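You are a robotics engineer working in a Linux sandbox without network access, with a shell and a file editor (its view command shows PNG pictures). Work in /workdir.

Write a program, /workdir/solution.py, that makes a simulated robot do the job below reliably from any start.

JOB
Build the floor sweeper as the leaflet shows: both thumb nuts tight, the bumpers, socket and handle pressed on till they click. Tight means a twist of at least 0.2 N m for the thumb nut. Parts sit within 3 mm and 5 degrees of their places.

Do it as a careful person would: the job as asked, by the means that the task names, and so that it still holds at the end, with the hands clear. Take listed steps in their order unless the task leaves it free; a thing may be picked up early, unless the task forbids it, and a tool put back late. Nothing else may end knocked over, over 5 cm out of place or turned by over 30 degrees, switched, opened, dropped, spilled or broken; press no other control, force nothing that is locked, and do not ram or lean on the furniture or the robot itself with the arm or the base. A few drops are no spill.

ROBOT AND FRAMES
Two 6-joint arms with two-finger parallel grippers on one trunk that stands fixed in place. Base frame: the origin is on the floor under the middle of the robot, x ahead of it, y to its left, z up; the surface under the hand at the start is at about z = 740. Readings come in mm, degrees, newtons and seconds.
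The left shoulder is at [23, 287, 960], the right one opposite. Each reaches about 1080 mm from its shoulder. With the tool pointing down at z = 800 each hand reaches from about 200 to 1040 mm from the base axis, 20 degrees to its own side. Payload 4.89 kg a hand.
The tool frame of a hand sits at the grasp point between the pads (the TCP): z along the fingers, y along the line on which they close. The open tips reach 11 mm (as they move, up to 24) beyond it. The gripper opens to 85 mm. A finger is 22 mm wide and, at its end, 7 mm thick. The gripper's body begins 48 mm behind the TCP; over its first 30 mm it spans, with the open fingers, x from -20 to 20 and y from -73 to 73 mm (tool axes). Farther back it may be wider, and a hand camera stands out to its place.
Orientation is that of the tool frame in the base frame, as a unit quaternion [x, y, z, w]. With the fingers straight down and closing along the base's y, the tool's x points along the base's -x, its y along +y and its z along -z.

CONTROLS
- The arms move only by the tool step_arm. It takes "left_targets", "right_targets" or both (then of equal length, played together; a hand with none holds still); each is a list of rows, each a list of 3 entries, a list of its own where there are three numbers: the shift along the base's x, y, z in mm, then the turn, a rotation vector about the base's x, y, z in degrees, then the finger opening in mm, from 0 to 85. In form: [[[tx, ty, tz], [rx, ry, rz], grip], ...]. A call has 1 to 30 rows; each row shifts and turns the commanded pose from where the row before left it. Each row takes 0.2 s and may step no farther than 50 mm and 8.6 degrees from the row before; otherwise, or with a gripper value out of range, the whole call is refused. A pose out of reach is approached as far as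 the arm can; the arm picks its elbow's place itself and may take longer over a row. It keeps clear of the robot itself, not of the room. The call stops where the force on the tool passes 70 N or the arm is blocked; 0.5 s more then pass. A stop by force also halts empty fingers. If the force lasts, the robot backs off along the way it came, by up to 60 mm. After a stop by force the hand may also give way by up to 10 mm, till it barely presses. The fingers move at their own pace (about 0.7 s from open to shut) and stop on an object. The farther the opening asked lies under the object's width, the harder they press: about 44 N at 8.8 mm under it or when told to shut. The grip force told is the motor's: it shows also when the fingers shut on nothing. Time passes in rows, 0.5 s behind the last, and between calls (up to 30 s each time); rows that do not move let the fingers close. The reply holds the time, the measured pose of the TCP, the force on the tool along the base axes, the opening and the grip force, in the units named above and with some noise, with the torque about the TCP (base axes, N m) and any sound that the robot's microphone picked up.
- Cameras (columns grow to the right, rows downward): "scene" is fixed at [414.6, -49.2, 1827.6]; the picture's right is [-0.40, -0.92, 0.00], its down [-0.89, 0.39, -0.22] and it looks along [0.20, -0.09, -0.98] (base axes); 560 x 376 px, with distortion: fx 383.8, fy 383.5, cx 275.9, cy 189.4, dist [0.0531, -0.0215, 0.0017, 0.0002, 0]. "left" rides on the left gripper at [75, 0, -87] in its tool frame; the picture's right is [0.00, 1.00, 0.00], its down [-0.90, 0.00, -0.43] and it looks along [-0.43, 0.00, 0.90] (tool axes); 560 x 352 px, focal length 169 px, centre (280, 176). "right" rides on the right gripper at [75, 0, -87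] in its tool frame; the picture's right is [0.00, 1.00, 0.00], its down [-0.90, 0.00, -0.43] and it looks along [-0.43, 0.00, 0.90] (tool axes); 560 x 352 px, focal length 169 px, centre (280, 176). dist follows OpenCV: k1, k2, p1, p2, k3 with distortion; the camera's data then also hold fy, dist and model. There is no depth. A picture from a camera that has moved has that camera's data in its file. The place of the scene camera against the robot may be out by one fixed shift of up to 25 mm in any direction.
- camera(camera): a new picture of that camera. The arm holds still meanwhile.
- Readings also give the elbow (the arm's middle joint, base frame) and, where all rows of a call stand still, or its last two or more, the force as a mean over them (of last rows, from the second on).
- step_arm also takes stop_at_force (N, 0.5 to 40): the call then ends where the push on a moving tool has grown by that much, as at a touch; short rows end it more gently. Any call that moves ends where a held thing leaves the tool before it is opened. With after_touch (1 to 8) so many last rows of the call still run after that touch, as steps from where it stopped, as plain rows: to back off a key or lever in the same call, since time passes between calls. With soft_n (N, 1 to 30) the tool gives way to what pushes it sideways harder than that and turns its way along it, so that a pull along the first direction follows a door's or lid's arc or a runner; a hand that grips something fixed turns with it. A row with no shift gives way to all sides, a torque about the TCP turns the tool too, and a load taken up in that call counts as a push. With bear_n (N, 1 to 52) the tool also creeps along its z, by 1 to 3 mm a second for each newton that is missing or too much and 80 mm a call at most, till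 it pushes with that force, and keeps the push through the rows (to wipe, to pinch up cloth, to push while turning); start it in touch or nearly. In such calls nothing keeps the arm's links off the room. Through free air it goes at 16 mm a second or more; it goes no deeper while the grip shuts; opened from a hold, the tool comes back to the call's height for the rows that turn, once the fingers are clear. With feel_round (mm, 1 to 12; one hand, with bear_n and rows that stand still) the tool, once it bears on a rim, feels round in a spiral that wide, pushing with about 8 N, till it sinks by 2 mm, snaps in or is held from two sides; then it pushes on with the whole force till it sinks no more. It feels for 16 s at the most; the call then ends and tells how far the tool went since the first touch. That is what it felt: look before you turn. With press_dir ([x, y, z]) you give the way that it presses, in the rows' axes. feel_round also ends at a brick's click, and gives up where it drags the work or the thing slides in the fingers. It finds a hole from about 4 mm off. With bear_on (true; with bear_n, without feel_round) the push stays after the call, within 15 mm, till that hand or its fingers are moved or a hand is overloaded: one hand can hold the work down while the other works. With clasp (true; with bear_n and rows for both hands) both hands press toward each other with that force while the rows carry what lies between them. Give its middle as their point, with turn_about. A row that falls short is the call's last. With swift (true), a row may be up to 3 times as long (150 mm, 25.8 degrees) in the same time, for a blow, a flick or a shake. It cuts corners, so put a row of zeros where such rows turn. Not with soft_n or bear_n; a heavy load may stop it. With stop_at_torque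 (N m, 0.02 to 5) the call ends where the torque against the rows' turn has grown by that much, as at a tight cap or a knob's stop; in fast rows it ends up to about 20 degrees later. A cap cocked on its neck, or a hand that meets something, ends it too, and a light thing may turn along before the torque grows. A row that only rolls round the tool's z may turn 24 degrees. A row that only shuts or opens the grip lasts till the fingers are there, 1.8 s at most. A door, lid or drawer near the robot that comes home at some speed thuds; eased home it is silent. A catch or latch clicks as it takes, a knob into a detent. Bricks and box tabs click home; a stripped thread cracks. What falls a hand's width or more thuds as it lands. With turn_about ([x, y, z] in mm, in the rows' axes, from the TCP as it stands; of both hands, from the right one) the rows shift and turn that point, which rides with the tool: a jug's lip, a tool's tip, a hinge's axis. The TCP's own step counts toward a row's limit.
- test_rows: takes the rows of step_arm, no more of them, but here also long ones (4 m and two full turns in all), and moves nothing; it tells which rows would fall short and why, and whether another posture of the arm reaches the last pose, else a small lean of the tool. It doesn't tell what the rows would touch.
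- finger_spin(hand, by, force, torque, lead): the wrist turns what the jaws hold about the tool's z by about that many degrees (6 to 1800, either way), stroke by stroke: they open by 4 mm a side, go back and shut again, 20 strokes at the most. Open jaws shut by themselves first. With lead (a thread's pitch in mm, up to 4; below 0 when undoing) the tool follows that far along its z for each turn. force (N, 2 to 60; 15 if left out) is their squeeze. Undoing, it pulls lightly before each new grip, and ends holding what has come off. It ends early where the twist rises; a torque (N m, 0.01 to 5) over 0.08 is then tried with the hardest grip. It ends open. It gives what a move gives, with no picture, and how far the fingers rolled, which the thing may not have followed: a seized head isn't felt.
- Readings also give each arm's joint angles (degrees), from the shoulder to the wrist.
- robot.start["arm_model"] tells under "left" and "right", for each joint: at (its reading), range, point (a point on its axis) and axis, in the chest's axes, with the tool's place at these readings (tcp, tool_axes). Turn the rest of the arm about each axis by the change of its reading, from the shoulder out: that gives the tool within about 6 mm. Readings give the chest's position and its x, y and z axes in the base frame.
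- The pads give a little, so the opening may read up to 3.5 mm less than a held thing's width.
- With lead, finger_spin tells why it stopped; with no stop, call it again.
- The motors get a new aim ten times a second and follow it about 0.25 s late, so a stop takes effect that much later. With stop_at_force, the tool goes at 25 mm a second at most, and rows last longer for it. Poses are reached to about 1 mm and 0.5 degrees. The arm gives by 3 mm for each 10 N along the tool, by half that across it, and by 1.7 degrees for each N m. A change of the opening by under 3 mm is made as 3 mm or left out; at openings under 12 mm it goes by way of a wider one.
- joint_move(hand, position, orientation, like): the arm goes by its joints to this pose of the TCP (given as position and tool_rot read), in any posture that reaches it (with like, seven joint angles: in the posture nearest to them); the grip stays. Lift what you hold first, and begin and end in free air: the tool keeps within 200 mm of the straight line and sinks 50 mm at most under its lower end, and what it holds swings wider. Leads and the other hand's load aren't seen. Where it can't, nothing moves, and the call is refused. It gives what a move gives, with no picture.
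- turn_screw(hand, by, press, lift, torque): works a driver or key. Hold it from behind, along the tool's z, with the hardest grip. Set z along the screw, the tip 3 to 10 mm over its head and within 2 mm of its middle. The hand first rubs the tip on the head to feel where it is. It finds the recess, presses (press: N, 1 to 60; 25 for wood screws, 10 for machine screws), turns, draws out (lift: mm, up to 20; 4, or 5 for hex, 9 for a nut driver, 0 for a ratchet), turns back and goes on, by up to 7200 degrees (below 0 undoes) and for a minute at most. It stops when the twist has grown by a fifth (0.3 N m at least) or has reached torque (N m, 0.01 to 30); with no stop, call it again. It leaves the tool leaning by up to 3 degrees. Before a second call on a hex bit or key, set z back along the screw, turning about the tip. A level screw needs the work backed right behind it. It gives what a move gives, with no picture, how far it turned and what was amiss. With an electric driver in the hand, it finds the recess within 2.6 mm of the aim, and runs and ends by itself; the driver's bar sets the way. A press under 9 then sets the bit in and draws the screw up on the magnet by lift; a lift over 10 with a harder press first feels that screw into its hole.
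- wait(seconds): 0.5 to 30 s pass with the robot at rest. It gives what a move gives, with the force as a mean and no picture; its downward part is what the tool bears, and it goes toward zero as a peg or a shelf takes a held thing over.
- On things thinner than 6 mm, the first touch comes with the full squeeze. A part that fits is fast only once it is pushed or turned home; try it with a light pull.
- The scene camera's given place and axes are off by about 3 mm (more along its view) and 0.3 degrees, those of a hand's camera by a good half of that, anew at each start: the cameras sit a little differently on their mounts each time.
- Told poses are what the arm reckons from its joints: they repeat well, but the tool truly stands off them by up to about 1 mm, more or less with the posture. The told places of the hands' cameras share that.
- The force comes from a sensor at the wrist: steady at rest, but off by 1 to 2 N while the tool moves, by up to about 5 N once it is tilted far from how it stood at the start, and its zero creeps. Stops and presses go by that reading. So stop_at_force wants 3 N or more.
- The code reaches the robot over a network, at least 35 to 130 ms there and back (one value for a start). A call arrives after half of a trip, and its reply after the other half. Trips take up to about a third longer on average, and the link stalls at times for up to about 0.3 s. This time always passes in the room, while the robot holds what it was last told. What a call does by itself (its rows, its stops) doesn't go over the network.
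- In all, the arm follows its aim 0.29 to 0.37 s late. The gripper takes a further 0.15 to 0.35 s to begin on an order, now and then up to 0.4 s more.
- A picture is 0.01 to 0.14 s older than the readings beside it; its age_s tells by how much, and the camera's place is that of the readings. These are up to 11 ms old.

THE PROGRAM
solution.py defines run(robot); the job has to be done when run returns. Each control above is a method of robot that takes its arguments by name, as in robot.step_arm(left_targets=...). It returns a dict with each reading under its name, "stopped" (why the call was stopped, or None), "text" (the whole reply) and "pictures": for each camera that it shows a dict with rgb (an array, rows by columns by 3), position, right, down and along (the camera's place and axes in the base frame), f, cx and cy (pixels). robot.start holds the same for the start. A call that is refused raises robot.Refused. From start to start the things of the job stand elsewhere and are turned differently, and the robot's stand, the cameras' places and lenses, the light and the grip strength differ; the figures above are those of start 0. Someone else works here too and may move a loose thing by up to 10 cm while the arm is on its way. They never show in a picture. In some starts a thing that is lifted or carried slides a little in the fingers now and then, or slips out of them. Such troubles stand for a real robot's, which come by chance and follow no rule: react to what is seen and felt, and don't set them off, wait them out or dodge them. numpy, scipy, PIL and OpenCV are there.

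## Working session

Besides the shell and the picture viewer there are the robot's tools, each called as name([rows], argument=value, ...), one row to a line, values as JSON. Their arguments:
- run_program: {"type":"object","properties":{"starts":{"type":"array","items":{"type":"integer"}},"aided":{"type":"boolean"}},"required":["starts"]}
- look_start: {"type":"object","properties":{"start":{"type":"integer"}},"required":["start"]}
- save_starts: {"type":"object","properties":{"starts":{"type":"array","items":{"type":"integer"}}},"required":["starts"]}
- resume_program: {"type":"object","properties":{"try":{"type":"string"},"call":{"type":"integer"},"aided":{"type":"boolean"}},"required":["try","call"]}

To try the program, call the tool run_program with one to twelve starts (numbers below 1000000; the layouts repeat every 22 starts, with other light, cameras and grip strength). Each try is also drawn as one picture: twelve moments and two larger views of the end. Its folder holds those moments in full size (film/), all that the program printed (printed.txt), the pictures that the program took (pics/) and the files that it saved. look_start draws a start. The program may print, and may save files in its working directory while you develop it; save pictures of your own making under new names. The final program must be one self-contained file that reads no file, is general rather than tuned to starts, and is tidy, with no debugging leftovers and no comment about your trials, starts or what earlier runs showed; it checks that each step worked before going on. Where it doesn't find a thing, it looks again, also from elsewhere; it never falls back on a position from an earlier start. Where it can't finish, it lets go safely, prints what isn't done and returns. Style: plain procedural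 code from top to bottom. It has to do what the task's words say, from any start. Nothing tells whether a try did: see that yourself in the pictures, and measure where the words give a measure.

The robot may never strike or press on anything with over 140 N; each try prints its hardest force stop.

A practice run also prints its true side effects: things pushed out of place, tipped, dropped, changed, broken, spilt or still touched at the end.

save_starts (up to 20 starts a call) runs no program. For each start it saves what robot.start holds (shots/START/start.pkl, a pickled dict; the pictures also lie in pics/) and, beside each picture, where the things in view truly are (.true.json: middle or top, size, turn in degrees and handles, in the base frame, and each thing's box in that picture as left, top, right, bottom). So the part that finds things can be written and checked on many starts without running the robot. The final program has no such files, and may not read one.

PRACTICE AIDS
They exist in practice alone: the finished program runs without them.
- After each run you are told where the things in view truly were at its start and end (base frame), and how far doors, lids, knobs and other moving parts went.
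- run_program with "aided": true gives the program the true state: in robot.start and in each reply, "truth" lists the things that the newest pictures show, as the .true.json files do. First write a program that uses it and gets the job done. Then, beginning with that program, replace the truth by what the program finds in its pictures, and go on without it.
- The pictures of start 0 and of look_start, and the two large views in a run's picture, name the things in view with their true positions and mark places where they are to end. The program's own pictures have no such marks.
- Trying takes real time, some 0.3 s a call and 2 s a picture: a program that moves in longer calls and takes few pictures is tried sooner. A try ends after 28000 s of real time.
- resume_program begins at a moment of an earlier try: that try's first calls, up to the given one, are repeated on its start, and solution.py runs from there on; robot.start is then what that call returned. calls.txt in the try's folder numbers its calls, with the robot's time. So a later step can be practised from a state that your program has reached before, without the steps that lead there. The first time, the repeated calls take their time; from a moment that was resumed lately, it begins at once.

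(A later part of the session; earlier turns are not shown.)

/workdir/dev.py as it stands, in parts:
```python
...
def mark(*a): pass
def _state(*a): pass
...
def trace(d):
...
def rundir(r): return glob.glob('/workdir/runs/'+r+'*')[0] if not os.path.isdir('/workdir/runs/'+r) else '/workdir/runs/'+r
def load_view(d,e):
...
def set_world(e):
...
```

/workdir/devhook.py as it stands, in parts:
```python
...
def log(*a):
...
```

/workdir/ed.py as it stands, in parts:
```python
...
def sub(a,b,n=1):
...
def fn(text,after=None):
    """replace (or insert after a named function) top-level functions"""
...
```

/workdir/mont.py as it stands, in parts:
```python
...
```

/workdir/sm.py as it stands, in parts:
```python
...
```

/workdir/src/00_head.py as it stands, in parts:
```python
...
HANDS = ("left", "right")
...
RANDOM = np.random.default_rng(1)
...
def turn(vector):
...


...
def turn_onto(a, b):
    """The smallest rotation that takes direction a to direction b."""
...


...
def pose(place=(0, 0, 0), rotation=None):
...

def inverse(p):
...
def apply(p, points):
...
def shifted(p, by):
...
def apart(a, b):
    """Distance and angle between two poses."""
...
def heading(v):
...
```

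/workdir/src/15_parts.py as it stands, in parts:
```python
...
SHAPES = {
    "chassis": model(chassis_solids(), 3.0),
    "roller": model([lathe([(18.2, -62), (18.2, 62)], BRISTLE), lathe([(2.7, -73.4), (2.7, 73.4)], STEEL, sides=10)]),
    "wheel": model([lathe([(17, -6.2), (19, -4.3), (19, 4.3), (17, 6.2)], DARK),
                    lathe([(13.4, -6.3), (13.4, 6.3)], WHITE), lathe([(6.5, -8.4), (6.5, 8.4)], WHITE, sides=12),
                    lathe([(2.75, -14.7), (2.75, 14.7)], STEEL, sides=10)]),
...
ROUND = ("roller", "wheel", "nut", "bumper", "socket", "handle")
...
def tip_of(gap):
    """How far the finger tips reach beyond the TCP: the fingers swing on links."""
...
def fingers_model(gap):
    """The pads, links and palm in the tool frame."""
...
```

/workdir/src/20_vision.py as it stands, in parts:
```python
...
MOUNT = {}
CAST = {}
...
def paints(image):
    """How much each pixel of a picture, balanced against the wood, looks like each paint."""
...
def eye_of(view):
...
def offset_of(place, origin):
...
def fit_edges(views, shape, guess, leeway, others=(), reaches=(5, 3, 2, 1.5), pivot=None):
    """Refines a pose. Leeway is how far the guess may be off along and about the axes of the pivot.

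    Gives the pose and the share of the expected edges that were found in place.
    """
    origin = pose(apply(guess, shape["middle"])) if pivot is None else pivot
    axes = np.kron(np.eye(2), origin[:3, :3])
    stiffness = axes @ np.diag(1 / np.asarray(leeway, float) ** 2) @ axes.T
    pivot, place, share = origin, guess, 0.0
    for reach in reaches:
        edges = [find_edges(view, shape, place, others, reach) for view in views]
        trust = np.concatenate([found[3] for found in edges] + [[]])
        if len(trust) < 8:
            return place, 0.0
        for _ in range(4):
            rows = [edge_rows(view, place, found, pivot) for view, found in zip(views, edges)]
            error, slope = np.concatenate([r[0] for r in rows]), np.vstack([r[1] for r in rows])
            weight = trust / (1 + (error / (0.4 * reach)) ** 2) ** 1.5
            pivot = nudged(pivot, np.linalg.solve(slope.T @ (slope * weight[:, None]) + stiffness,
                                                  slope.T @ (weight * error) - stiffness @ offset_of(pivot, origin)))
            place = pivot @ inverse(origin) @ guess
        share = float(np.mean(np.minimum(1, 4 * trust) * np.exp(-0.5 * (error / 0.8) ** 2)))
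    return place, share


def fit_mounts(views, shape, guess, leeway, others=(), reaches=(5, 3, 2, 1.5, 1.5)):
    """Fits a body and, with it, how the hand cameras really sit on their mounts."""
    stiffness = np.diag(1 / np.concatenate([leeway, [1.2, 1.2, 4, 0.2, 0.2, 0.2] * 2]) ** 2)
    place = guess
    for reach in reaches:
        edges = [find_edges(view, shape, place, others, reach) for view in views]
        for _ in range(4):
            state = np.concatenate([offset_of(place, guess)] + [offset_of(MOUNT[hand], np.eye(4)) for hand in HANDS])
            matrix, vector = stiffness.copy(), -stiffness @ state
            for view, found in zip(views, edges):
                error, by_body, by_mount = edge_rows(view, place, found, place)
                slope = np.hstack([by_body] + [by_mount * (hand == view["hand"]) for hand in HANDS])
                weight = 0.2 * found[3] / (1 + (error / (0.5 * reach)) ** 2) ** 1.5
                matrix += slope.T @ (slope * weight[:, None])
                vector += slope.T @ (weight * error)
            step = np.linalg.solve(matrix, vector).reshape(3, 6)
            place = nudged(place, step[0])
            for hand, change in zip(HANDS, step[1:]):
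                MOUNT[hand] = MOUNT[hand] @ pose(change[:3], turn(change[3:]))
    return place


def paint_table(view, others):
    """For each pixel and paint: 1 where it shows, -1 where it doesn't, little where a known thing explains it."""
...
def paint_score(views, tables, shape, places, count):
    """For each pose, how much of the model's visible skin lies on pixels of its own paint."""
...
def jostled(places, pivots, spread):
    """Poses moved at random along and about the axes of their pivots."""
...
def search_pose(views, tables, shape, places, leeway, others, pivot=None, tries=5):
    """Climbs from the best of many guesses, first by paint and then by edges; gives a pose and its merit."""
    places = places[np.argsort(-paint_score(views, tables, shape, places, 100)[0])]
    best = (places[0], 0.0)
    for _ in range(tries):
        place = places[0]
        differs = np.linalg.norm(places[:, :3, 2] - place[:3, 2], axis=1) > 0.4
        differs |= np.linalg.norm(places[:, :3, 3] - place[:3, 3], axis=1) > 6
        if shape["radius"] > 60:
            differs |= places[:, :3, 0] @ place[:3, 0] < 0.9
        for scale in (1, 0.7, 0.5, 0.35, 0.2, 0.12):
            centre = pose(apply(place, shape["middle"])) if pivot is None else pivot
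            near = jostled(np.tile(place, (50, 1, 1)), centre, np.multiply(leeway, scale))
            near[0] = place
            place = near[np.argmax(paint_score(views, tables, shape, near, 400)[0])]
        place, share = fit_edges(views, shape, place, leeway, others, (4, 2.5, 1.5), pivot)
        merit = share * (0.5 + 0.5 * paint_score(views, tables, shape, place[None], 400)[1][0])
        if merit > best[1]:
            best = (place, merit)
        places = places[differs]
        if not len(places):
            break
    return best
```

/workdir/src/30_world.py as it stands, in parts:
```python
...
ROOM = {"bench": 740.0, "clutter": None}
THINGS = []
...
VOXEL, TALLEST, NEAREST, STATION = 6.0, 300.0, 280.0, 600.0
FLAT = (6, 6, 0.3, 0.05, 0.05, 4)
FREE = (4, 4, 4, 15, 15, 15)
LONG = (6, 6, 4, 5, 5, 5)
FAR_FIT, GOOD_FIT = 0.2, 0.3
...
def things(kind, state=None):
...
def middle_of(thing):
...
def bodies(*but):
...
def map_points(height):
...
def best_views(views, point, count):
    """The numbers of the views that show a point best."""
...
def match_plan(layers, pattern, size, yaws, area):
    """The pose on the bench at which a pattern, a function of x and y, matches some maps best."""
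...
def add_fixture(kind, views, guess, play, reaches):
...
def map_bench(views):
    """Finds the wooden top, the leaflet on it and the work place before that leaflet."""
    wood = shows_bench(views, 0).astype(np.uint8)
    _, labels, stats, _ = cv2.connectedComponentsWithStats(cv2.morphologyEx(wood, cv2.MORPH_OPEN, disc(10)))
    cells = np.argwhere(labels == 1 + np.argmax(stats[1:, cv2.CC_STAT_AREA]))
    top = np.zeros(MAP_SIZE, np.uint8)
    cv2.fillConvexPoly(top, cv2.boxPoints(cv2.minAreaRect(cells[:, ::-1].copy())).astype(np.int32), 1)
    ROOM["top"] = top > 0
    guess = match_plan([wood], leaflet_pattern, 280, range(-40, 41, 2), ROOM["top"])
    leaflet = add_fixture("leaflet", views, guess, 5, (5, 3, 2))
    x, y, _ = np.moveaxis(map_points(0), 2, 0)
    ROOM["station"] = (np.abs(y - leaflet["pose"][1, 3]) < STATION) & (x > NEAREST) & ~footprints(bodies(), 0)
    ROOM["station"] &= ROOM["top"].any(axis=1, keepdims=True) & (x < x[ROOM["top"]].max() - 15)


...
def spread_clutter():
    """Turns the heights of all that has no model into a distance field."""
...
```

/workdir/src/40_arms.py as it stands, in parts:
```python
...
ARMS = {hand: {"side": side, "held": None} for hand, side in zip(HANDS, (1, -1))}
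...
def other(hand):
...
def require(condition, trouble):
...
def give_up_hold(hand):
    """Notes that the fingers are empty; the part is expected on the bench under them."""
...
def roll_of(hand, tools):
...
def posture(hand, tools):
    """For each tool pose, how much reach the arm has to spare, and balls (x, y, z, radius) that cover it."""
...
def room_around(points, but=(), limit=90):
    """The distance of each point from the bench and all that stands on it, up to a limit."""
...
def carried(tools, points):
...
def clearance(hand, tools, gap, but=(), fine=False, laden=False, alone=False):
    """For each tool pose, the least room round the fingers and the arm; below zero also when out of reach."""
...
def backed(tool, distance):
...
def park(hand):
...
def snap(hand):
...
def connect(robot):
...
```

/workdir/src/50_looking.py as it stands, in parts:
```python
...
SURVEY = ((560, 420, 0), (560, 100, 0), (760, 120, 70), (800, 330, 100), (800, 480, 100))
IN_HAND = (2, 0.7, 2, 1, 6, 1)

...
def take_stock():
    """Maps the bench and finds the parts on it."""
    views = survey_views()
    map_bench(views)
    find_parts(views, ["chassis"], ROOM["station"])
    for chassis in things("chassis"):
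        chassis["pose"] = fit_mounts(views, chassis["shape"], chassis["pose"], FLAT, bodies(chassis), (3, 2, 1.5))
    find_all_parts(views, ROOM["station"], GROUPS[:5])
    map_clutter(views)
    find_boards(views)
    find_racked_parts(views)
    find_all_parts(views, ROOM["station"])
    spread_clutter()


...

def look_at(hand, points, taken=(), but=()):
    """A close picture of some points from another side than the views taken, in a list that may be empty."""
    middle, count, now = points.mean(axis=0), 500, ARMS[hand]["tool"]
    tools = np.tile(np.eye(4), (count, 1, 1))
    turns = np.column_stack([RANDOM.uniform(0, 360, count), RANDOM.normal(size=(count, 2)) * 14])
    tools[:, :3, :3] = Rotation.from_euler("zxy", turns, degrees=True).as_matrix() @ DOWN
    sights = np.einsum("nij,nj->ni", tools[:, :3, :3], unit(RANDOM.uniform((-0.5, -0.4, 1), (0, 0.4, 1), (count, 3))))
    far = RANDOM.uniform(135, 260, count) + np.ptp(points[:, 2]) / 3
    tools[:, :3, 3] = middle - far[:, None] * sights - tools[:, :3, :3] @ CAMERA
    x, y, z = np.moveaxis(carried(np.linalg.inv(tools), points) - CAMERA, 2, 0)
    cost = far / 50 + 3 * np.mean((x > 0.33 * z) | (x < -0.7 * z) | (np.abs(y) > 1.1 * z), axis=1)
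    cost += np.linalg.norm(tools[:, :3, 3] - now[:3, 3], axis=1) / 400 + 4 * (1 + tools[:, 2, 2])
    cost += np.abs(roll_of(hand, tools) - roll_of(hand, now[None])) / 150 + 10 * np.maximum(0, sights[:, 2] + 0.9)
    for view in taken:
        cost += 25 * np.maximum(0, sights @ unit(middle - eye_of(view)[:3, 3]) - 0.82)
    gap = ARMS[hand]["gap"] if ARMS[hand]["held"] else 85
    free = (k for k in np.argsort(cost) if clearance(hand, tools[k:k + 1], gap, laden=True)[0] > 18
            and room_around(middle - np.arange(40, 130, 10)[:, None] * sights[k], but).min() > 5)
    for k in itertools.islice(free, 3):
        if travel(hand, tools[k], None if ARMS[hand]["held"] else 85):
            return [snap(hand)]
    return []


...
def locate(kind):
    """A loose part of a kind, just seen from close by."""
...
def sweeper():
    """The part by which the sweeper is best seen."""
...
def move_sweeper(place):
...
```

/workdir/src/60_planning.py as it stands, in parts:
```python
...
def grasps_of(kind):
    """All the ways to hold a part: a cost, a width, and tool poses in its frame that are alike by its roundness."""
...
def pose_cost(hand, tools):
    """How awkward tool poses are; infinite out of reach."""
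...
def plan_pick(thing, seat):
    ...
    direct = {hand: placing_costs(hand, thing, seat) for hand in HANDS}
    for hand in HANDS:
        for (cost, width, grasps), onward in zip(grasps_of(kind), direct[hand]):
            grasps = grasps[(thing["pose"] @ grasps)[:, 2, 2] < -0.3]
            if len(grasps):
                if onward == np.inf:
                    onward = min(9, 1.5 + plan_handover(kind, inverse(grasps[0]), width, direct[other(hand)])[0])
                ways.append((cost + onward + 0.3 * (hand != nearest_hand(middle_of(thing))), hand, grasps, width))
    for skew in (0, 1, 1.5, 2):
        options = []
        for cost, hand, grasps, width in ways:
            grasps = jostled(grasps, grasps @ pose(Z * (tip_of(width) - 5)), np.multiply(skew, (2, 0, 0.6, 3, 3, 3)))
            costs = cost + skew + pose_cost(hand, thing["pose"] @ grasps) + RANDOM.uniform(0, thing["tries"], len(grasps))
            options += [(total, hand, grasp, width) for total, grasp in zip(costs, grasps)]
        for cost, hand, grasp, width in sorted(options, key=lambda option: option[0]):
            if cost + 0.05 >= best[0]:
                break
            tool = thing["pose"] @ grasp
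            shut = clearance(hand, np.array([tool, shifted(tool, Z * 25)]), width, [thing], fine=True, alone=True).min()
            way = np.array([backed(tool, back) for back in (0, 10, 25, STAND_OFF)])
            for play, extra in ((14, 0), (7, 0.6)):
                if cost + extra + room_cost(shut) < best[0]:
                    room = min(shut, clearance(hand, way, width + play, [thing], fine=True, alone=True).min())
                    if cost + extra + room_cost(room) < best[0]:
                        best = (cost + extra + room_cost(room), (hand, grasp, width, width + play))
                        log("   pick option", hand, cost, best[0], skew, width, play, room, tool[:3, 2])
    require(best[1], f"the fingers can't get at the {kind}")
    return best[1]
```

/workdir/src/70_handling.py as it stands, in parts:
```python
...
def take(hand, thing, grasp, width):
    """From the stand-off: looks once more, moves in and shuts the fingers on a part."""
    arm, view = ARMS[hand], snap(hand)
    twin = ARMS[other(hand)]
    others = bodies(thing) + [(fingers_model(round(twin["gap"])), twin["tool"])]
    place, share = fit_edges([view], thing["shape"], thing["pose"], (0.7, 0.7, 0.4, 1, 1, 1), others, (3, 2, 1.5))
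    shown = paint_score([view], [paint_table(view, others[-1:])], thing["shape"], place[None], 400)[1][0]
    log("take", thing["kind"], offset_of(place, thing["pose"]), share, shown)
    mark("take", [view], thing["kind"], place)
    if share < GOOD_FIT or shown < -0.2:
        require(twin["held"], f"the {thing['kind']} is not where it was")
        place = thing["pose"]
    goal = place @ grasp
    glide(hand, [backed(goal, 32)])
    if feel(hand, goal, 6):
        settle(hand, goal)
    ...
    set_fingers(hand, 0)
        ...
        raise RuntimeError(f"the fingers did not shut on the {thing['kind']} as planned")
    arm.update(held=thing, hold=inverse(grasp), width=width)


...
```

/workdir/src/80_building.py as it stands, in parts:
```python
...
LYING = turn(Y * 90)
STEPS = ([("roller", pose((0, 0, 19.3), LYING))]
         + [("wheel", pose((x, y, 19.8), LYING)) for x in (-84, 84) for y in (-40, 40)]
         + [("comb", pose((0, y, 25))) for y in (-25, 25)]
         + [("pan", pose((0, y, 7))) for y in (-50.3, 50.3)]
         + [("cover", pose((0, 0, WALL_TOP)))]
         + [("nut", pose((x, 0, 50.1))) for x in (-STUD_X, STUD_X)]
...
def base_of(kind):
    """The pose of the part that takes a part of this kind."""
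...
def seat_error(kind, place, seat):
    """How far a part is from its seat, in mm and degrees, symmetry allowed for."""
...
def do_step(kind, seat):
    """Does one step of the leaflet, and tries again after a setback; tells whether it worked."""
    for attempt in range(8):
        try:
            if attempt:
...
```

```bash
cd /workdir && cat > t7.py <<'E'
from dev import *
for r in sys.argv[1:]:
    d=rundir(r); es=trace(d); V={e['n']:e for e in es if e['what']=='view'}
    fits=[e for e in es if e['what']=='fit' and e['kind']=='chassis']
    ns=sorted(set(sum([e['views'] for e in fits],[]))|set(list(V)[:10])); set_world(fits[-1]); ch=things('chassis')[0]
    vs=[load_view(d,V[n]) for n in ns]
    for lz in (1,0.01):
        g=ch['pose'].copy(); g=pose([*g[:2,3],740],turn(Z*heading(g[:3,0])))
        p=fit_mounts(vs,ch['shape'],g,(6,6,lz,.01,.01,4),bodies(ch),(3,2,1.5))
        print(r,p[:3,3],[offset_of(MOUNT[h],np.eye(4)) for h in HANDS])
        if lz==1:
          for v in vs:
            q,s=fit_edges([v],ch['shape'],p,(4,4,4,.01,.01,2),bodies(ch),(2,1.5))
            if s>.5: print('  ',v['n'],v['hand'],offset_of(q,p)[[0,1,2,5]],'%.2f'%s,'yaw %d'%heading(v['tool'][:3,0]),v['tool'][:3,2],(eye_of(v)[:3,3]-p[:3,3]).round())
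        for e in es:
            if e['what']=='fit' and e['tag']=='hold':
                v=load_view(d,V[e['n']]); th=min([t for t in V[e['n']]['things'] if t['kind']==e['kind']],key=lambda t:apart(t['pose'],e['place'])[0])
                q,s=fit_edges([v],SHAPES[e['kind']],e['place'],(5,.7,5,1,6,1),(),(3,2,1.5),backed(v['tool'],-15))
                print('   hold',e['n'],v['hand'],e['kind'],(inverse(v['tool'])@th['pose'])[:3,3],(inverse(v['tool'])@q)[:3,3],'%.2f'%s,v['gap'])
E
python3 t7.py 008_start1; python3 sm.py 008_start1:55,86,100,103,107,150,158,213:hold 008_start1:223:seated 008_start1:91,142:take
```

```text
008_start1 [606.    62.34 739.59] [array([-1.35, -0.09,  0.55,  0.  , -0.1 ,  0.1 ]), array([ 0.58,  3.14, -0.  ,  0.17,  0.19,  0.09])]
   5 left [ 0.01  0.11 -0.42 -0.02] 0.83 yaw -179 [ 0.  0. -1.] [-122.  357.  447.]
   7 left [ 0.46 -0.07  0.22 -0.11] 0.82 yaw -179 [ 0.  0. -1.] [-122.   36.  448.]
   9 left [ 0.22 -0.28 -0.72  0.08] 0.83 yaw -110 [ 0. -0. -1.] [129. -14. 448.]
   11 left [ 1.07  0.19 -0.    0.18] 0.75 yaw -80 [ 0.  0. -1.] [208. 194. 448.]
   16 right [ 0.13 -0.73  1.05 -0.41] 0.63 yaw 180 [ 0.  0. -1.] [-119. -482.  448.]
   18 right [ 0.65  0.31 -1.67 -0.15] 0.78 yaw 180 [ 0.  0. -1.] [-119. -162.  448.]
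   20 right [-0.77 -0.66 -2.61  0.16] 0.87 yaw 109 [-0.  0. -1.] [ 130. -114.  448.]
   22 right [-0.11 -0.82 -0.34  0.23] 0.87 yaw 80 [ 0. -0. -1.] [ 207. -320.  448.]
   27 left [0.06 0.07 0.05 0.02] 0.80 yaw 165 [-0.    0.11 -0.99] [-25.   7. 180.]
   29 left [ 0.2   0.11 -0.02  0.07] 0.80 yaw -149 [-0.09  0.3  -0.95] [ 13. -90. 149.]
   31 left [-0.04 -0.    0.27  0.02] 0.77 yaw -165 [-0.02 -0.16 -0.99] [ -2.   0. 171.]
   33 left [-0.07 -0.05 -0.15  0.04] 0.81 yaw -141 [-0.24  0.12 -0.96] [ 57. -72. 157.]
   35 left [-0.07  0.44  0.09  0.05] 0.83 yaw -167 [ 0.42  0.24 -0.88] [-67. -49. 135.]
   38 right [-0.17 -0.57  0.4  -0.07] 0.77 yaw -175 [-0.02 -0.   -1.  ] [-17. -52. 188.]
   40 right [ 0.03 -0.46 -0.3  -0.04] 0.79 yaw 175 [-0.17 -0.18 -0.97] [-15.  79. 185.]
   42 right [ 0.   -0.71  0.22 -0.03] 0.79 yaw -179 [ 0.33 -0.1  -0.94] [-86.  11. 136.]
   57 right [-0.06 -0.53  0.03 -0.03] 0.70 yaw -170 [ 0.08  0.2  -0.98] [-39. -16. 153.]
   60 right [-0.84  0.02  0.06 -0.04] 0.73 yaw -87 [ 0.    0.01 -1.  ] [  3. -74. 135.]
   68 right [-0.76 -0.07  0.13 -0.06] 0.77 yaw -87 [ 0.    0.04 -1.  ] [  2. -79. 156.]
   70 right [-1.   -0.12 -0.27 -0.05] 0.66 yaw -69 [-0.01 -0.25 -0.97] [ 13.  12. 165.]
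   103 left [0.3  0.21 0.1  0.02] 0.77 yaw 8 [ 0.05 -0.06 -1.  ] [  6.  48. 200.]
   107 left [-0.26  0.05 -0.09  0.01] 0.84 yaw -177 [ 0.04  0.01 -1.  ] [-122.   78.  157.]
   114 left [-0.29 -0.11  0.05 -0.01] 0.87 yaw -175 [-0.32 -0.02 -0.95] [-63.  79. 194.]
   116 left [ 0.   -0.03  0.06  0.02] 0.80 yaw 130 [-0.15 -0.02 -0.99] [  7. 127. 158.]
   155 left [-0.    0.49 -0.03  0.04] 0.86 yaw -176 [ 0.    0.01 -1.  ] [  6.  83. 206.]
   158 left [ 0.07  0.02 -0.03  0.01] 0.76 yaw -176 [-0.03  0.01 -1.  ] [-36.  80. 163.]
   164 left [ 0.   -0.15  0.09 -0.02] 0.78 yaw -176 [-0.03  0.   -1.  ] [-35.  79. 163.]
   172 left [ 0.09 -0.05  0.   -0.01] 0.75 yaw -175 [-0.03  0.   -1.  ] [-35.  79. 182.]
   174 left [ 0.09  0.1  -0.02 -0.02] 0.80 yaw 142 [-0.05 -0.29 -0.96] [ 40. 144. 162.]
   209 left [0.12 0.12 0.09 0.01] 0.78 yaw 15 [-0.12 -0.22 -0.97] [ 43.  56. 168.]
   213 left [-0.03  0.03 -0.09 -0.04] 0.80 yaw -178 [-0.  0. -1.] [-109.  -88.  158.]
   221 left [ 0.07 -0.06  0.03 -0.  ] 0.83 yaw -177 [-0.01  0.01 -1.  ] [-110.  -90.  175.]
   223 left [ 0.32  0.21 -0.05 -0.03] 0.77 yaw -87 [-0.11  0.04 -0.99] [  13. -136.  156.]
   hold 55 right roller [ 0.    0.   14.88] [-1.2   0.14 13.75] 0.66 36.0
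   hold 57 right roller [-0.49  0.16 14.66] [-1.1  -0.19 14.18] 0.67 36.0
   hold 60 right roller [-0.4  -0.12 14.91] [-0.69 -0.02 13.56] 0.52 36.0
   hold 86 right wheel [ 0.    0.   15.69] [-2.15 -0.   16.18] 0.99 38.1
   hold 88 right wheel [-1.26  0.01 17.01] [-2.62 -0.21 16.89] 0.96 38.1
   hold 100 left wheel [-0.    0.   32.29] [ 0.54  0.08 34.94] 0.96 12.1
   hold 103 left wheel [ 2.15 -0.71 34.3 ] [ 0.62  0.11 34.53] 0.93 12.1
   hold 107 left wheel [ 1.74 -0.75 35.14] [ 1.   -0.92 38.74] 0.77 12.1
   hold 135 right wheel [ 0.    0.   18.69] [-1.76  0.15 19.67] 0.85 37.6
   hold 139 right wheel [-0.33  0.09 19.52] [-1.23  0.26 20.92] 0.88 37.2
   hold 150 left wheel [ 0.    0.   32.29] [ 0.56 -1.24 34.64] 0.81 12.1
   hold 155 left wheel [ 1.58 -1.94 35.53] [-2.12 -0.12 38.36] 0.86 12.1
   hold 158 left wheel [ 0.3  -1.22 35.92] [-1.21 -1.06 37.27] 0.73 12.1
   hold 164 left wheel [ 0.45 -1.09 35.97] [-0.77 -1.46 36.7 ] 0.58 12.1
   hold 191 right wheel [-0.   -0.   15.69] [-1.45 -0.05 17.02] 0.93 37.6
   hold 194 right wheel [-0.49 -0.03 17.74] [-1.68 -0.27 16.79] 0.91 37.6
   hold 206 left wheel [ 0.   -0.   32.29] [ 0.02 -0.22 34.44] 0.97 12.1
   hold 209 left wheel [ 1.54 -0.98 34.14] [-0.28  0.09 33.71] 0.95 12.1
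   hold 213 left wheel [ 0.71 -0.74 34.47] [ 0.79 -0.51 32.14] 0.74 12.1
008_start1 [606.03  62.38 740.  ] [array([-1.29,  0.14,  0.21,  0.01, -0.11,  0.1 ]), array([ 0.74,  3.46, -0.35,  0.2 ,  0.16,  0.1 ])]
   hold 55 right roller [ 0.    0.   14.88] [-1.29  0.25 13.29] 0.66 36.0
   hold 57 right roller [-0.49  0.16 14.66] [-1.19 -0.08 13.8 ] 0.67 36.0
   hold 60 right roller [-0.4  -0.12 14.91] [-0.61  0.01 13.36] 0.53 36.0
   hold 86 right wheel [ 0.    0.   15.69] [-2.24  0.11 15.76] 0.99 38.1
   hold 88 right wheel [-1.26  0.01 17.01] [-2.71 -0.1  16.47] 0.96 38.1
   hold 100 left wheel [-0.    0.   32.29] [ 0.46  0.12 34.59] 0.96 12.1
   hold 103 left wheel [ 2.15 -0.71 34.3 ] [ 0.57  0.15 34.15] 0.93 12.1
   hold 107 left wheel [ 1.74 -0.75 35.14] [ 0.88 -0.89 38.47] 0.77 12.1
   hold 135 right wheel [ 0.    0.   18.69] [-1.9   0.18 19.39] 0.84 37.6
   hold 139 right wheel [-0.33  0.09 19.52] [-1.38  0.32 20.63] 0.86 37.2
   hold 150 left wheel [ 0.    0.   32.29] [ 0.49 -1.18 34.25] 0.80 12.1
   hold 155 left wheel [ 1.58 -1.94 35.53] [-2.23 -0.08 38.11] 0.86 12.1
   hold 158 left wheel [ 0.3  -1.22 35.92] [-1.36 -1.03 37.06] 0.71 12.1
   hold 164 left wheel [ 0.45 -1.09 35.97] [-0.89 -1.44 36.42] 0.61 12.1
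   hold 191 right wheel [-0.   -0.   15.69] [-1.55  0.05 16.61] 0.93 37.6
   hold 194 right wheel [-0.49 -0.03 17.74] [-1.78 -0.16 16.39] 0.91 37.6
   hold 206 left wheel [ 0.   -0.   32.29] [-0.05 -0.18 34.09] 0.97 12.1
   hold 209 left wheel [ 1.54 -0.98 34.14] [-0.35  0.12 33.36] 0.95 12.1
   hold 213 left wheel [ 0.71 -0.74 34.47] [ 0.67 -0.49 31.85] 0.73 12.1
```

View /workdir/v/a.png

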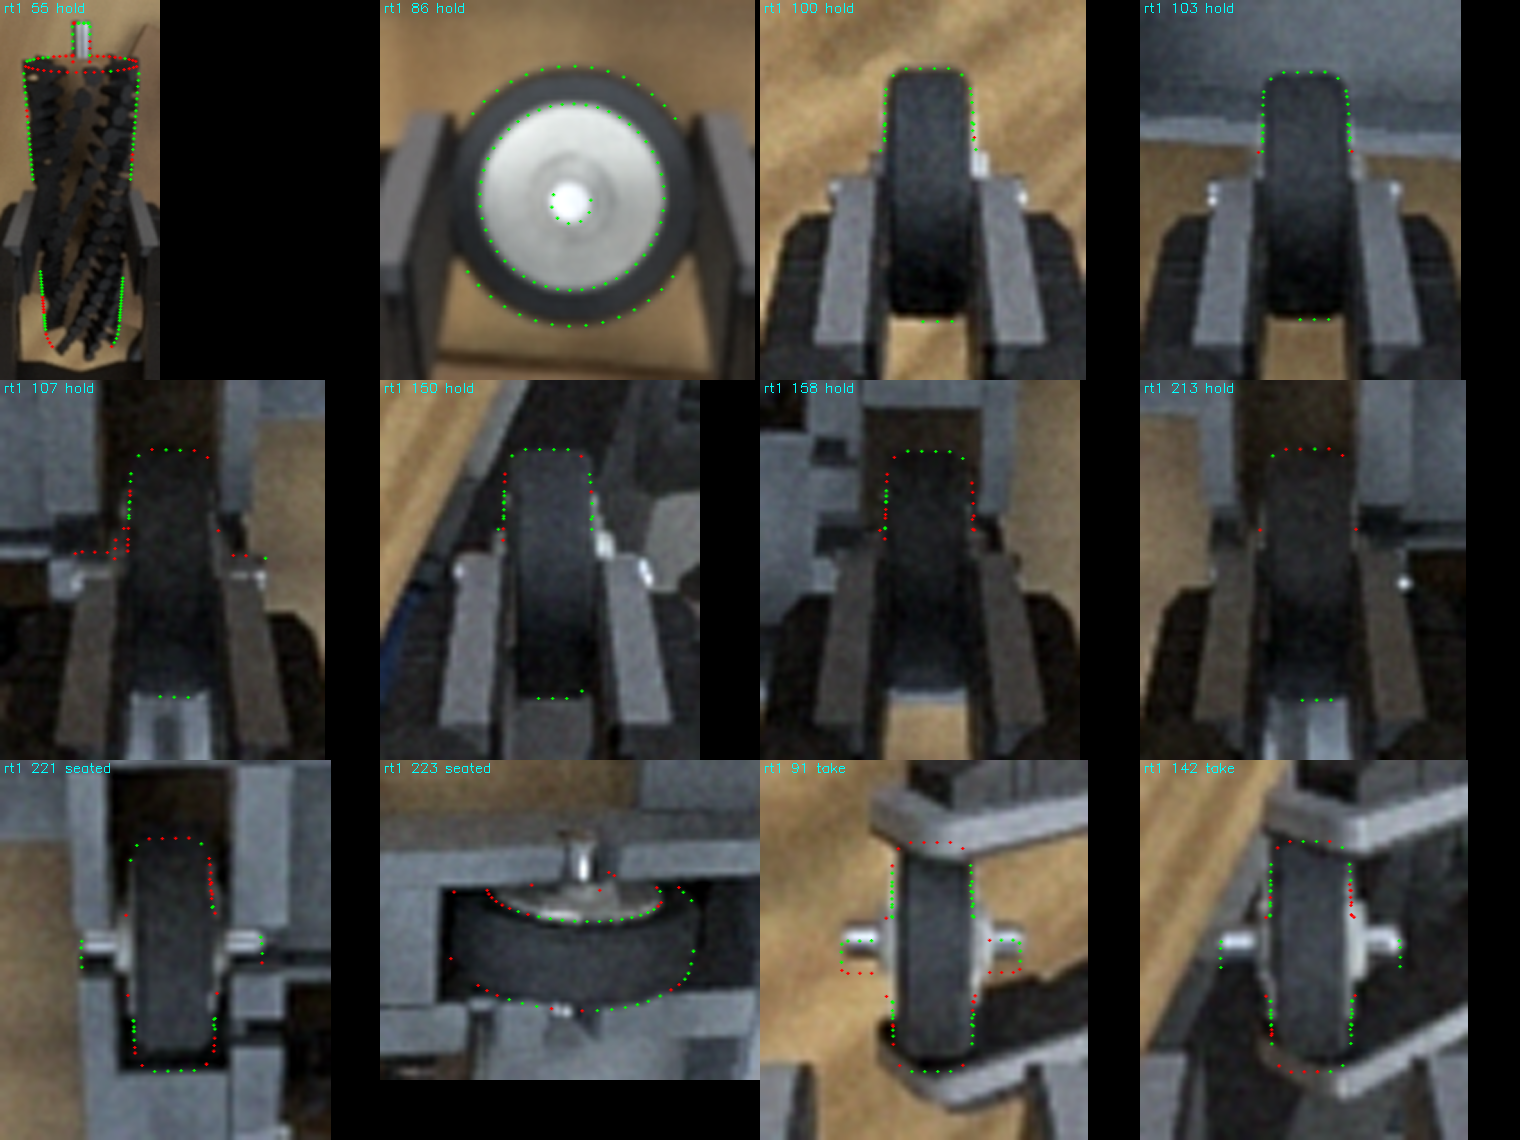

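```bash
cd /workdir && ./lg 008_start0 | tail -22; cat >> dev.py <<'E'
def restore(r,n=None):
    st=[e for e in build.trace(rundir(r)) if e['what']=='state' and n in (None,e['n'])][-1]
    THINGS[:]=[dict(t,shape=SHAPES[t['kind']]) for t in st['things']]; MOUNT.update(st['mount']); CAST.update(st['cast'])
    for k,v in st['room'].items(): ROOM[k]=np.unpackbits(v[0])[:v[1][0]*v[1][1]].reshape(v[1])>0 if isinstance(v,tuple) else v
    spread_clutter()
    for h in HANDS: ARMS[h].update(st['arms'][h])
E
cat > t6.py <<'E'
from dev import *
import dev
restore(sys.argv[1]); kind=sys.argv[2]
th=max(things(kind,'loose'),key=lambda t:t['tries']); print(th['pose'][:3,3],th['pose'][:3,2])
res=[]
for hand in HANDS:
  for c,w,g in grasps_of(kind):
    tools=th['pose']@g; pc=pose_cost(hand,tools)
    for k in np.flatnonzero((pc<9)&(tools[:,2,2]<-.3)):
        t=tools[k:k+1]; balls=posture(hand,t)[1]; rb=room_around(balls[:,:-6,:3],[th])-balls[:,:-6,3]-4
        pts=carried(t,fingers_model(round(w+7))['hull']); rf=room_around(pts,[th])
        res.append((round(min(rb.min(),rf.min()),1),hand,w,'ball %.1f'%rb.min(),rb.argmin(),balls[0,rb.argmin()],'fing %.1f'%rf.min(),pts[0,rf.argmin()],t[0,:3,2],t[0,:3,1],c))
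for r in sorted(res,key=lambda r:-r[0])[:10]: print(*r)
E
python3 t6.py 008_start0 wheel
```

```text
[80 227s] take wheel [ 1.36 1.17 0.28 -0.17 0.26 0.19] 0.91 0.58
[88 237s] hold wheel [-0.31 0.71 -0.55 -0.1 -0.18 -0.03] 0.69
[88 237s] placing right inf None
[88 237s] handover 21 [496.84 -14. 848.35] [ 0.55 0.46 -0.69] [-0.51 -0.82 -0.26]
[90 245s] hold search 0.55 0.51
[90 245s] hold wheel [-0.46 -0.28 0.36 -0.12 0.89 0.09] 0.55
[93 256s] take wheel [-0.04 0.01 0.02 0.03 -0.03 0.01] 0.16 0.25
[102 269s] hold wheel [ 0.93 0.44 0.67 -0.12 1.47 0.19] 0.68
[102 269s] placing left 0.65 1.00
[106 284s] hold search 0.54 0.73
[106 284s] hold wheel [ -5.13 -0.8 9.95 0.68 -13.34 1.12] 0.73
[106 284s] follow chassis [ 0.56 1.17 0.17 -0.01 -0.01 -0. ] 0.86
[109 290s] hold search 0.47 0.72
[109 290s] hold wheel [ 3.29 -0.75 -3.88 2.11 -7.4 0.71] 0.72
[109 290s] follow chassis [-1.4 -0.34 -0.51 0. -0. -0.06] 0.74
[111 294s] lowered wheel 0 True 1.11 1.00 [-0.1 0.7 -0.8]
[118 308s] follow chassis [ 0.05 -0.34 0.59 0.01 -0.01 -0.06] 0.73
[118 308s] SEATED? wheel [-83.96 -40.09 20.09] 0.31 0.35 0.66
[118 308s] STATE wheel
[125 336s] refind wheel [ 777.79 -448.5 751.21] [ 0.31 -0.39 0.87] (0.72 0.72) moved 2.02
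[125 336s] TROUBLE wheel the fingers can't get at the wheel
[125 336s] STATE end
[ 777.79 -448.5   751.21] [ 0.31 -0.39  0.87]
-1.4 right 38 ball 0.8 1 [ 779.78 -430.62  897.53   22.  ] fing -1.4 [ 801.88 -430.87  746.53] [-0.19  0.17 -0.97] [ 0.85  0.51 -0.07] 0.75
-1.4 right 38 ball 3.1 0 [ 841.05 -539.86  846.25   31.  ] fing -1.4 [ 801.88 -430.87  746.53] [-0.19  0.17 -0.97] [-0.85 -0.51  0.07] 0.75
-1.8 right 38 ball -0.1 5 [ 817.44 -500.63 1003.54   50.  ] fing -1.8 [ 814.61 -414.54  797.67] [-0.15  0.2  -0.97] [0.77 0.64 0.01] 0.75
-1.8 right 38 ball -0.1 5 [ 817.44 -500.63 1003.54   50.  ] fing -1.8 [ 814.61 -414.54  797.67] [-0.15  0.2  -0.97] [-0.77 -0.64 -0.01] 0.75
-2.3 right 38 ball 1.2 0 [ 658.78 -384.33  806.89   31.  ] fing -2.3 [ 756.7  -467.16  737.71] [ 0.53 -0.16 -0.83] [0.53 0.83 0.18] 0.75
-2.3 right 38 ball 26.5 0 [ 769.89 -474.53  894.88   31.  ] fing -2.3 [ 756.7  -467.16  737.71] [ 0.53 -0.16 -0.83] [-0.53 -0.83 -0.18] 0.75
-2.7 right 38 ball 3.7 0 [ 673.95 -364.27  810.41   31.  ] fing -2.7 [ 787.88 -425.22  745.25] [ 0.44 -0.28 -0.85] [0.66 0.75 0.1 ] 0.75
-2.7 right 38 ball 20.1 0 [ 776.31 -466.04  896.37   31.  ] fing -2.7 [ 787.88 -425.22  745.25] [ 0.44 -0.28 -0.85] [-0.66 -0.75 -0.1 ] 0.75
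-2.8 right 38 ball -1.2 5 [ 816.98 -500.03 1000.63   50.  ] fing -2.8 [ 801.17 -429.6   745.2 ] [-0.15  0.2  -0.97] [0.77 0.64 0.01] 0.0
-2.8 right 38 ball -1.2 5 [ 816.98 -500.03 1000.63   50.  ] fing -2.8 [ 801.17 -429.6   745.2 ] [-0.15  0.2  -0.97] [-0.77 -0.64 -0.01] 0.0
```

```bash
cd /workdir && python3 - <<'E'
from ed import *
sub('''    guess = match_plan([wood], leaflet_pattern, 280, range(-40, 41, 2), ROOM["top"])
    leaflet = add_fixture("leaflet", views, guess, 5, (5, 3, 2))
    x, y, _ = np.moveaxis(map_points(0), 2, 0)
''','''    x, y, _ = np.moveaxis(map_points(0), 2, 0)
    guess = match_plan([wood], leaflet_pattern, 280, range(-40, 41, 2), ROOM["top"] & (np.abs(y) < STATION / 2))
    leaflet = add_fixture("leaflet", views, guess, 5, (5, 3, 2))
''')
sub('[1.2, 1.2, 4, 0.2, 0.2, 0.2]','[2, 2, 4, 0.15, 0.15, 0.15]')
sub('FLAT = (6, 6, 0.3, 0.05, 0.05, 4)','FLAT = (6, 6, 0.02, 0.005, 0.005, 4)')
sub('IN_HAND = (2, 0.7, 2, 1, 6, 1)','IN_HAND = np.array([0.8, 0.4, 0.8, 1.5, 4, 1.5])')
sub('''        share = float(np.mean(np.minimum(1, 4 * trust) * np.exp(-0.5 * (error / 0.8) ** 2)))''',
'''        share = float(np.sum(np.minimum(1, 4 * trust) * np.exp(-0.5 * (error / 0.8) ** 2)) / max(len(trust), 25))''')
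fn('''
def fit_and_rate(views, tables, shape, guess, leeway, others, reaches=(4, 2.5, 1.5), pivot=None):
    """A pose refined by the edges, and its merit by edges and paints."""
    place, share = fit_edges(views, shape, guess, leeway, others, reaches, pivot)
    return place, share * (0.5 + 0.5 * paint_score(views, tables, shape, place[None], 400)[1][0])
''',after='jostled')
sub('''        place, share = fit_edges(views, shape, place, leeway, others, (4, 2.5, 1.5), pivot)
        merit = share * (0.5 + 0.5 * paint_score(views, tables, shape, place[None], 400)[1][0])
''','''        place, merit = fit_and_rate(views, tables, shape, place, leeway, others, pivot=pivot)
''')
sub('def look_at(hand, points, taken=(), but=()):','def look_at(hand, points, taken=(), but=(), roll=None):')
sub('''    cost += np.abs(roll_of(hand, tools) - roll_of(hand, now[None])) / 150 + 10 * np.maximum(0, sights[:, 2] + 0.9)
''','''    rolls = roll_of(hand, tools)
    cost += np.abs(rolls - roll_of(hand, now[None])) / 150 if roll is None else np.abs(rolls - roll) / 25
    cost += 10 * np.maximum(0, sights[:, 2] + 0.9)
''')
sub('''    spread_clutter()


def nearest_hand''','''    spread_clutter()
    return views


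def nearest_hand''')
sub('"""Maps the bench and finds the parts on it."""','"""Maps the bench and finds the parts on it; gives the views."""')
fn('''
def calibrate(survey):
    """Measures the chassis from close by, and with it how the hand cameras sit; corrects the map by that."""
    chassis, views = locate("chassis"), []
    for hand in HANDS:
        park(other(hand))
        for roll in (-135, -45, 45, 135):
            views += look_at(hand, apply(chassis["pose"], chassis["shape"]["skin"][:60]), views[-1:], [chassis], roll)
    for view in views:
        place, share = fit_edges([view], chassis["shape"], chassis["pose"], LONG, bodies(chassis), (7, 5, 3, 2))
        require(share > GOOD_FIT and apart(place, chassis["pose"])[0] < 10, "the chassis is not where it was")
    chassis["pose"] = fit_mounts(views, chassis["shape"], levelled(chassis["pose"], ROOM["bench"]), FLAT, bodies(chassis))
    log("mounts", [offset_of(MOUNT[hand], np.eye(4)) for hand in HANDS], chassis["pose"][:3, 3])
    mark("calibrate", views, "chassis", chassis["pose"])
    for thing in THINGS:
        if thing is not chassis:
            seen = [survey[k] for k in best_views(survey, middle_of(thing), 4)]
            leeway = (1, 1, 0.02, 0.005, 0.005, 0.3) if thing["state"] == "fixed" else (1, 1, 1, 1, 1, 1)
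            thing["pose"] = fit_edges(seen, thing["shape"], thing["pose"], leeway, bodies(thing), (2, 1.5))[0]
    chassis["state"] = "built"


def follow_sweeper(views):
    """Corrects the place of the sweeper, which stands loose; tells whether it showed about where it was."""
    lead = sweeper()
    place, share = fit_edges(views, lead["shape"], levelled(lead["pose"], lead["pose"][2, 3]),
                             (4, 4, 0.3, 0.005, 0.005, 2), bodies(lead), (4, 2.5, 1.5, 1.5))
    log("follow", lead["kind"], offset_of(place, lead["pose"]), share)
    mark("follow", views, lead["kind"], place)
    if share > 0.45:
        move_sweeper(place)
    return share > 0.45


def check_hold(hand, view):
    """Measures how a part sits in the fingers; keeps the old measure unless this one is clearer or it has slid."""
    arm = ARMS[hand]
    thing = arm["held"]
    shape, others, pads = thing["shape"], bodies(thing), backed(arm["tool"], 6 - tip_of(arm["gap"]))
    tables = [paint_table(view, [])]
    unmoved = fit_and_rate([view], tables, shape, thing["pose"], IN_HAND / 10, others, (1.5,), pads)[1]
    place, merit = fit_and_rate([view], tables, shape, thing["pose"], IN_HAND, others, pivot=pads)
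    if merit < 0.6 * max(arm["merit"], 0.7):
        guesses = jostled(np.tile(thing["pose"], (1500, 1, 1)), pads, (5, 0.3, 5, 0.5, 15, 0.5))
        slid, better = search_pose([view], tables, shape, guesses, 2 * IN_HAND, others, pads)
        log("   hold search", merit, better)
        if better > merit + 0.2:
            place, merit = slid, better
    if thing["kind"] in ROUND:
        place = pose(place[:3, 3], turn_onto(thing["pose"][:3, 2], place[:3, 2]) @ thing["pose"][:3, :3])
    log("hold", thing["kind"], offset_of(inverse(arm["tool"]) @ place, arm["hold"]), unmoved, merit, merit > min(arm["merit"], unmoved + 0.2))
    mark("hold", [view], thing["kind"], place)
    if merit < 0.1 and arm["gap"] < 2:
        give_up_hold(hand)
    if merit > max(GOOD_FIT, min(arm["merit"], unmoved + 0.2)):
        arm["hold"], arm["merit"], thing["pose"] = inverse(arm["tool"]) @ place, merit, place


def check_seated(hand, thing, seat):
    """Looks from two sides whether a part sits in its place, and counts it as built if it does."""
    kind, shape, views = thing["kind"], thing["shape"], [snap(hand)]
    thing["pose"] = base_of(kind) @ seat
    views += look_at(hand, apply(thing["pose"], shape["skin"][:60]), views, [thing])
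    follow_sweeper(views)
    tables, others, home = [paint_table(view, []) for view in views], bodies(thing), base_of(kind) @ seat
    place, merit = fit_and_rate(views, tables, shape, home, (0.3, 0.3, 0.1, 0.5, 0.5, 0.5), others, (2, 1.5))
    guesses = jostled(np.tile(shifted(home, Z * 4), (600, 1, 1)), pose(apply(home, shape["middle"])), (3, 3, 4, 5, 5, 5))
    elsewhere, better = search_pose(views, tables, shape, guesses, (2, 2, 2, 3, 3, 3), others, tries=3)
    log("SEATED?", kind, (inverse(base_of(kind)) @ place)[:3, 3], seat_error(kind, place, seat), merit, (inverse(base_of(kind)) @ elsewhere)[:3, 3], seat_error(kind, elsewhere, seat), better)
    thing["pose"] = elsewhere if better > merit + 0.12 else place
    mark("seated", views, kind, thing["pose"])
    off, turned = seat_error(kind, thing["pose"], seat)
    require(max(merit, better) > FAR_FIT and off < 2.8 and turned < 5, f"the {kind} does not sit in its place")
    thing["state"] = "built"
''')
fn('''
def levelled(p, height):
    return pose([*p[:2, 3], height], turn(Z * heading(p[:3, 0])))
''',after='heading')
sub('arm.update(held=thing, hold=inverse(grasp), width=width)','arm.update(held=thing, hold=inverse(grasp), width=width, merit=0.0)')
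sub('    for skew in (0, 1, 1.5, 2):','    for skew, slack in ((0, 0), (1, 0), (1.5, 0), (2, 0), (1.5, 2)):')
sub('costs = cost + skew + pose_cost(hand, thing["pose"] @ grasps) + RANDOM.uniform(0, thing["tries"], len(grasps))',
'''costs = cost + skew + 5 * slack + pose_cost(hand, thing["pose"] @ grasps)
            costs += RANDOM.uniform(0, thing["tries"], len(grasps))''')
sub('''            shut = clearance(hand, np.array([tool, shifted(tool, Z * 25)]), width, [thing], fine=True, alone=True).min()
''','''            lift = np.array([tool, shifted(tool, Z * 25)])
            shut = slack + clearance(hand, lift, width, [thing], fine=True, alone=True).min()
''')
sub('room = min(shut, clearance(','room = min(shut, slack + clearance(')
sub('pose((x, y, 19.8), LYING)','pose((x, y, 19.3), LYING)')
E
cat > e4.py <<'E'
def devrun(robot):
    connect(robot); calibrate(take_stock()); _state("stock")
    for kind,seat in STEPS[:10]:
        if not do_step(kind,seat): break
        _state(kind)
E
sed -i 's/    for attempt in range(8):/    for attempt in range(3):/' src/80_building.py
python3 build.py dev e4.py
```

```text
1833 lines
```

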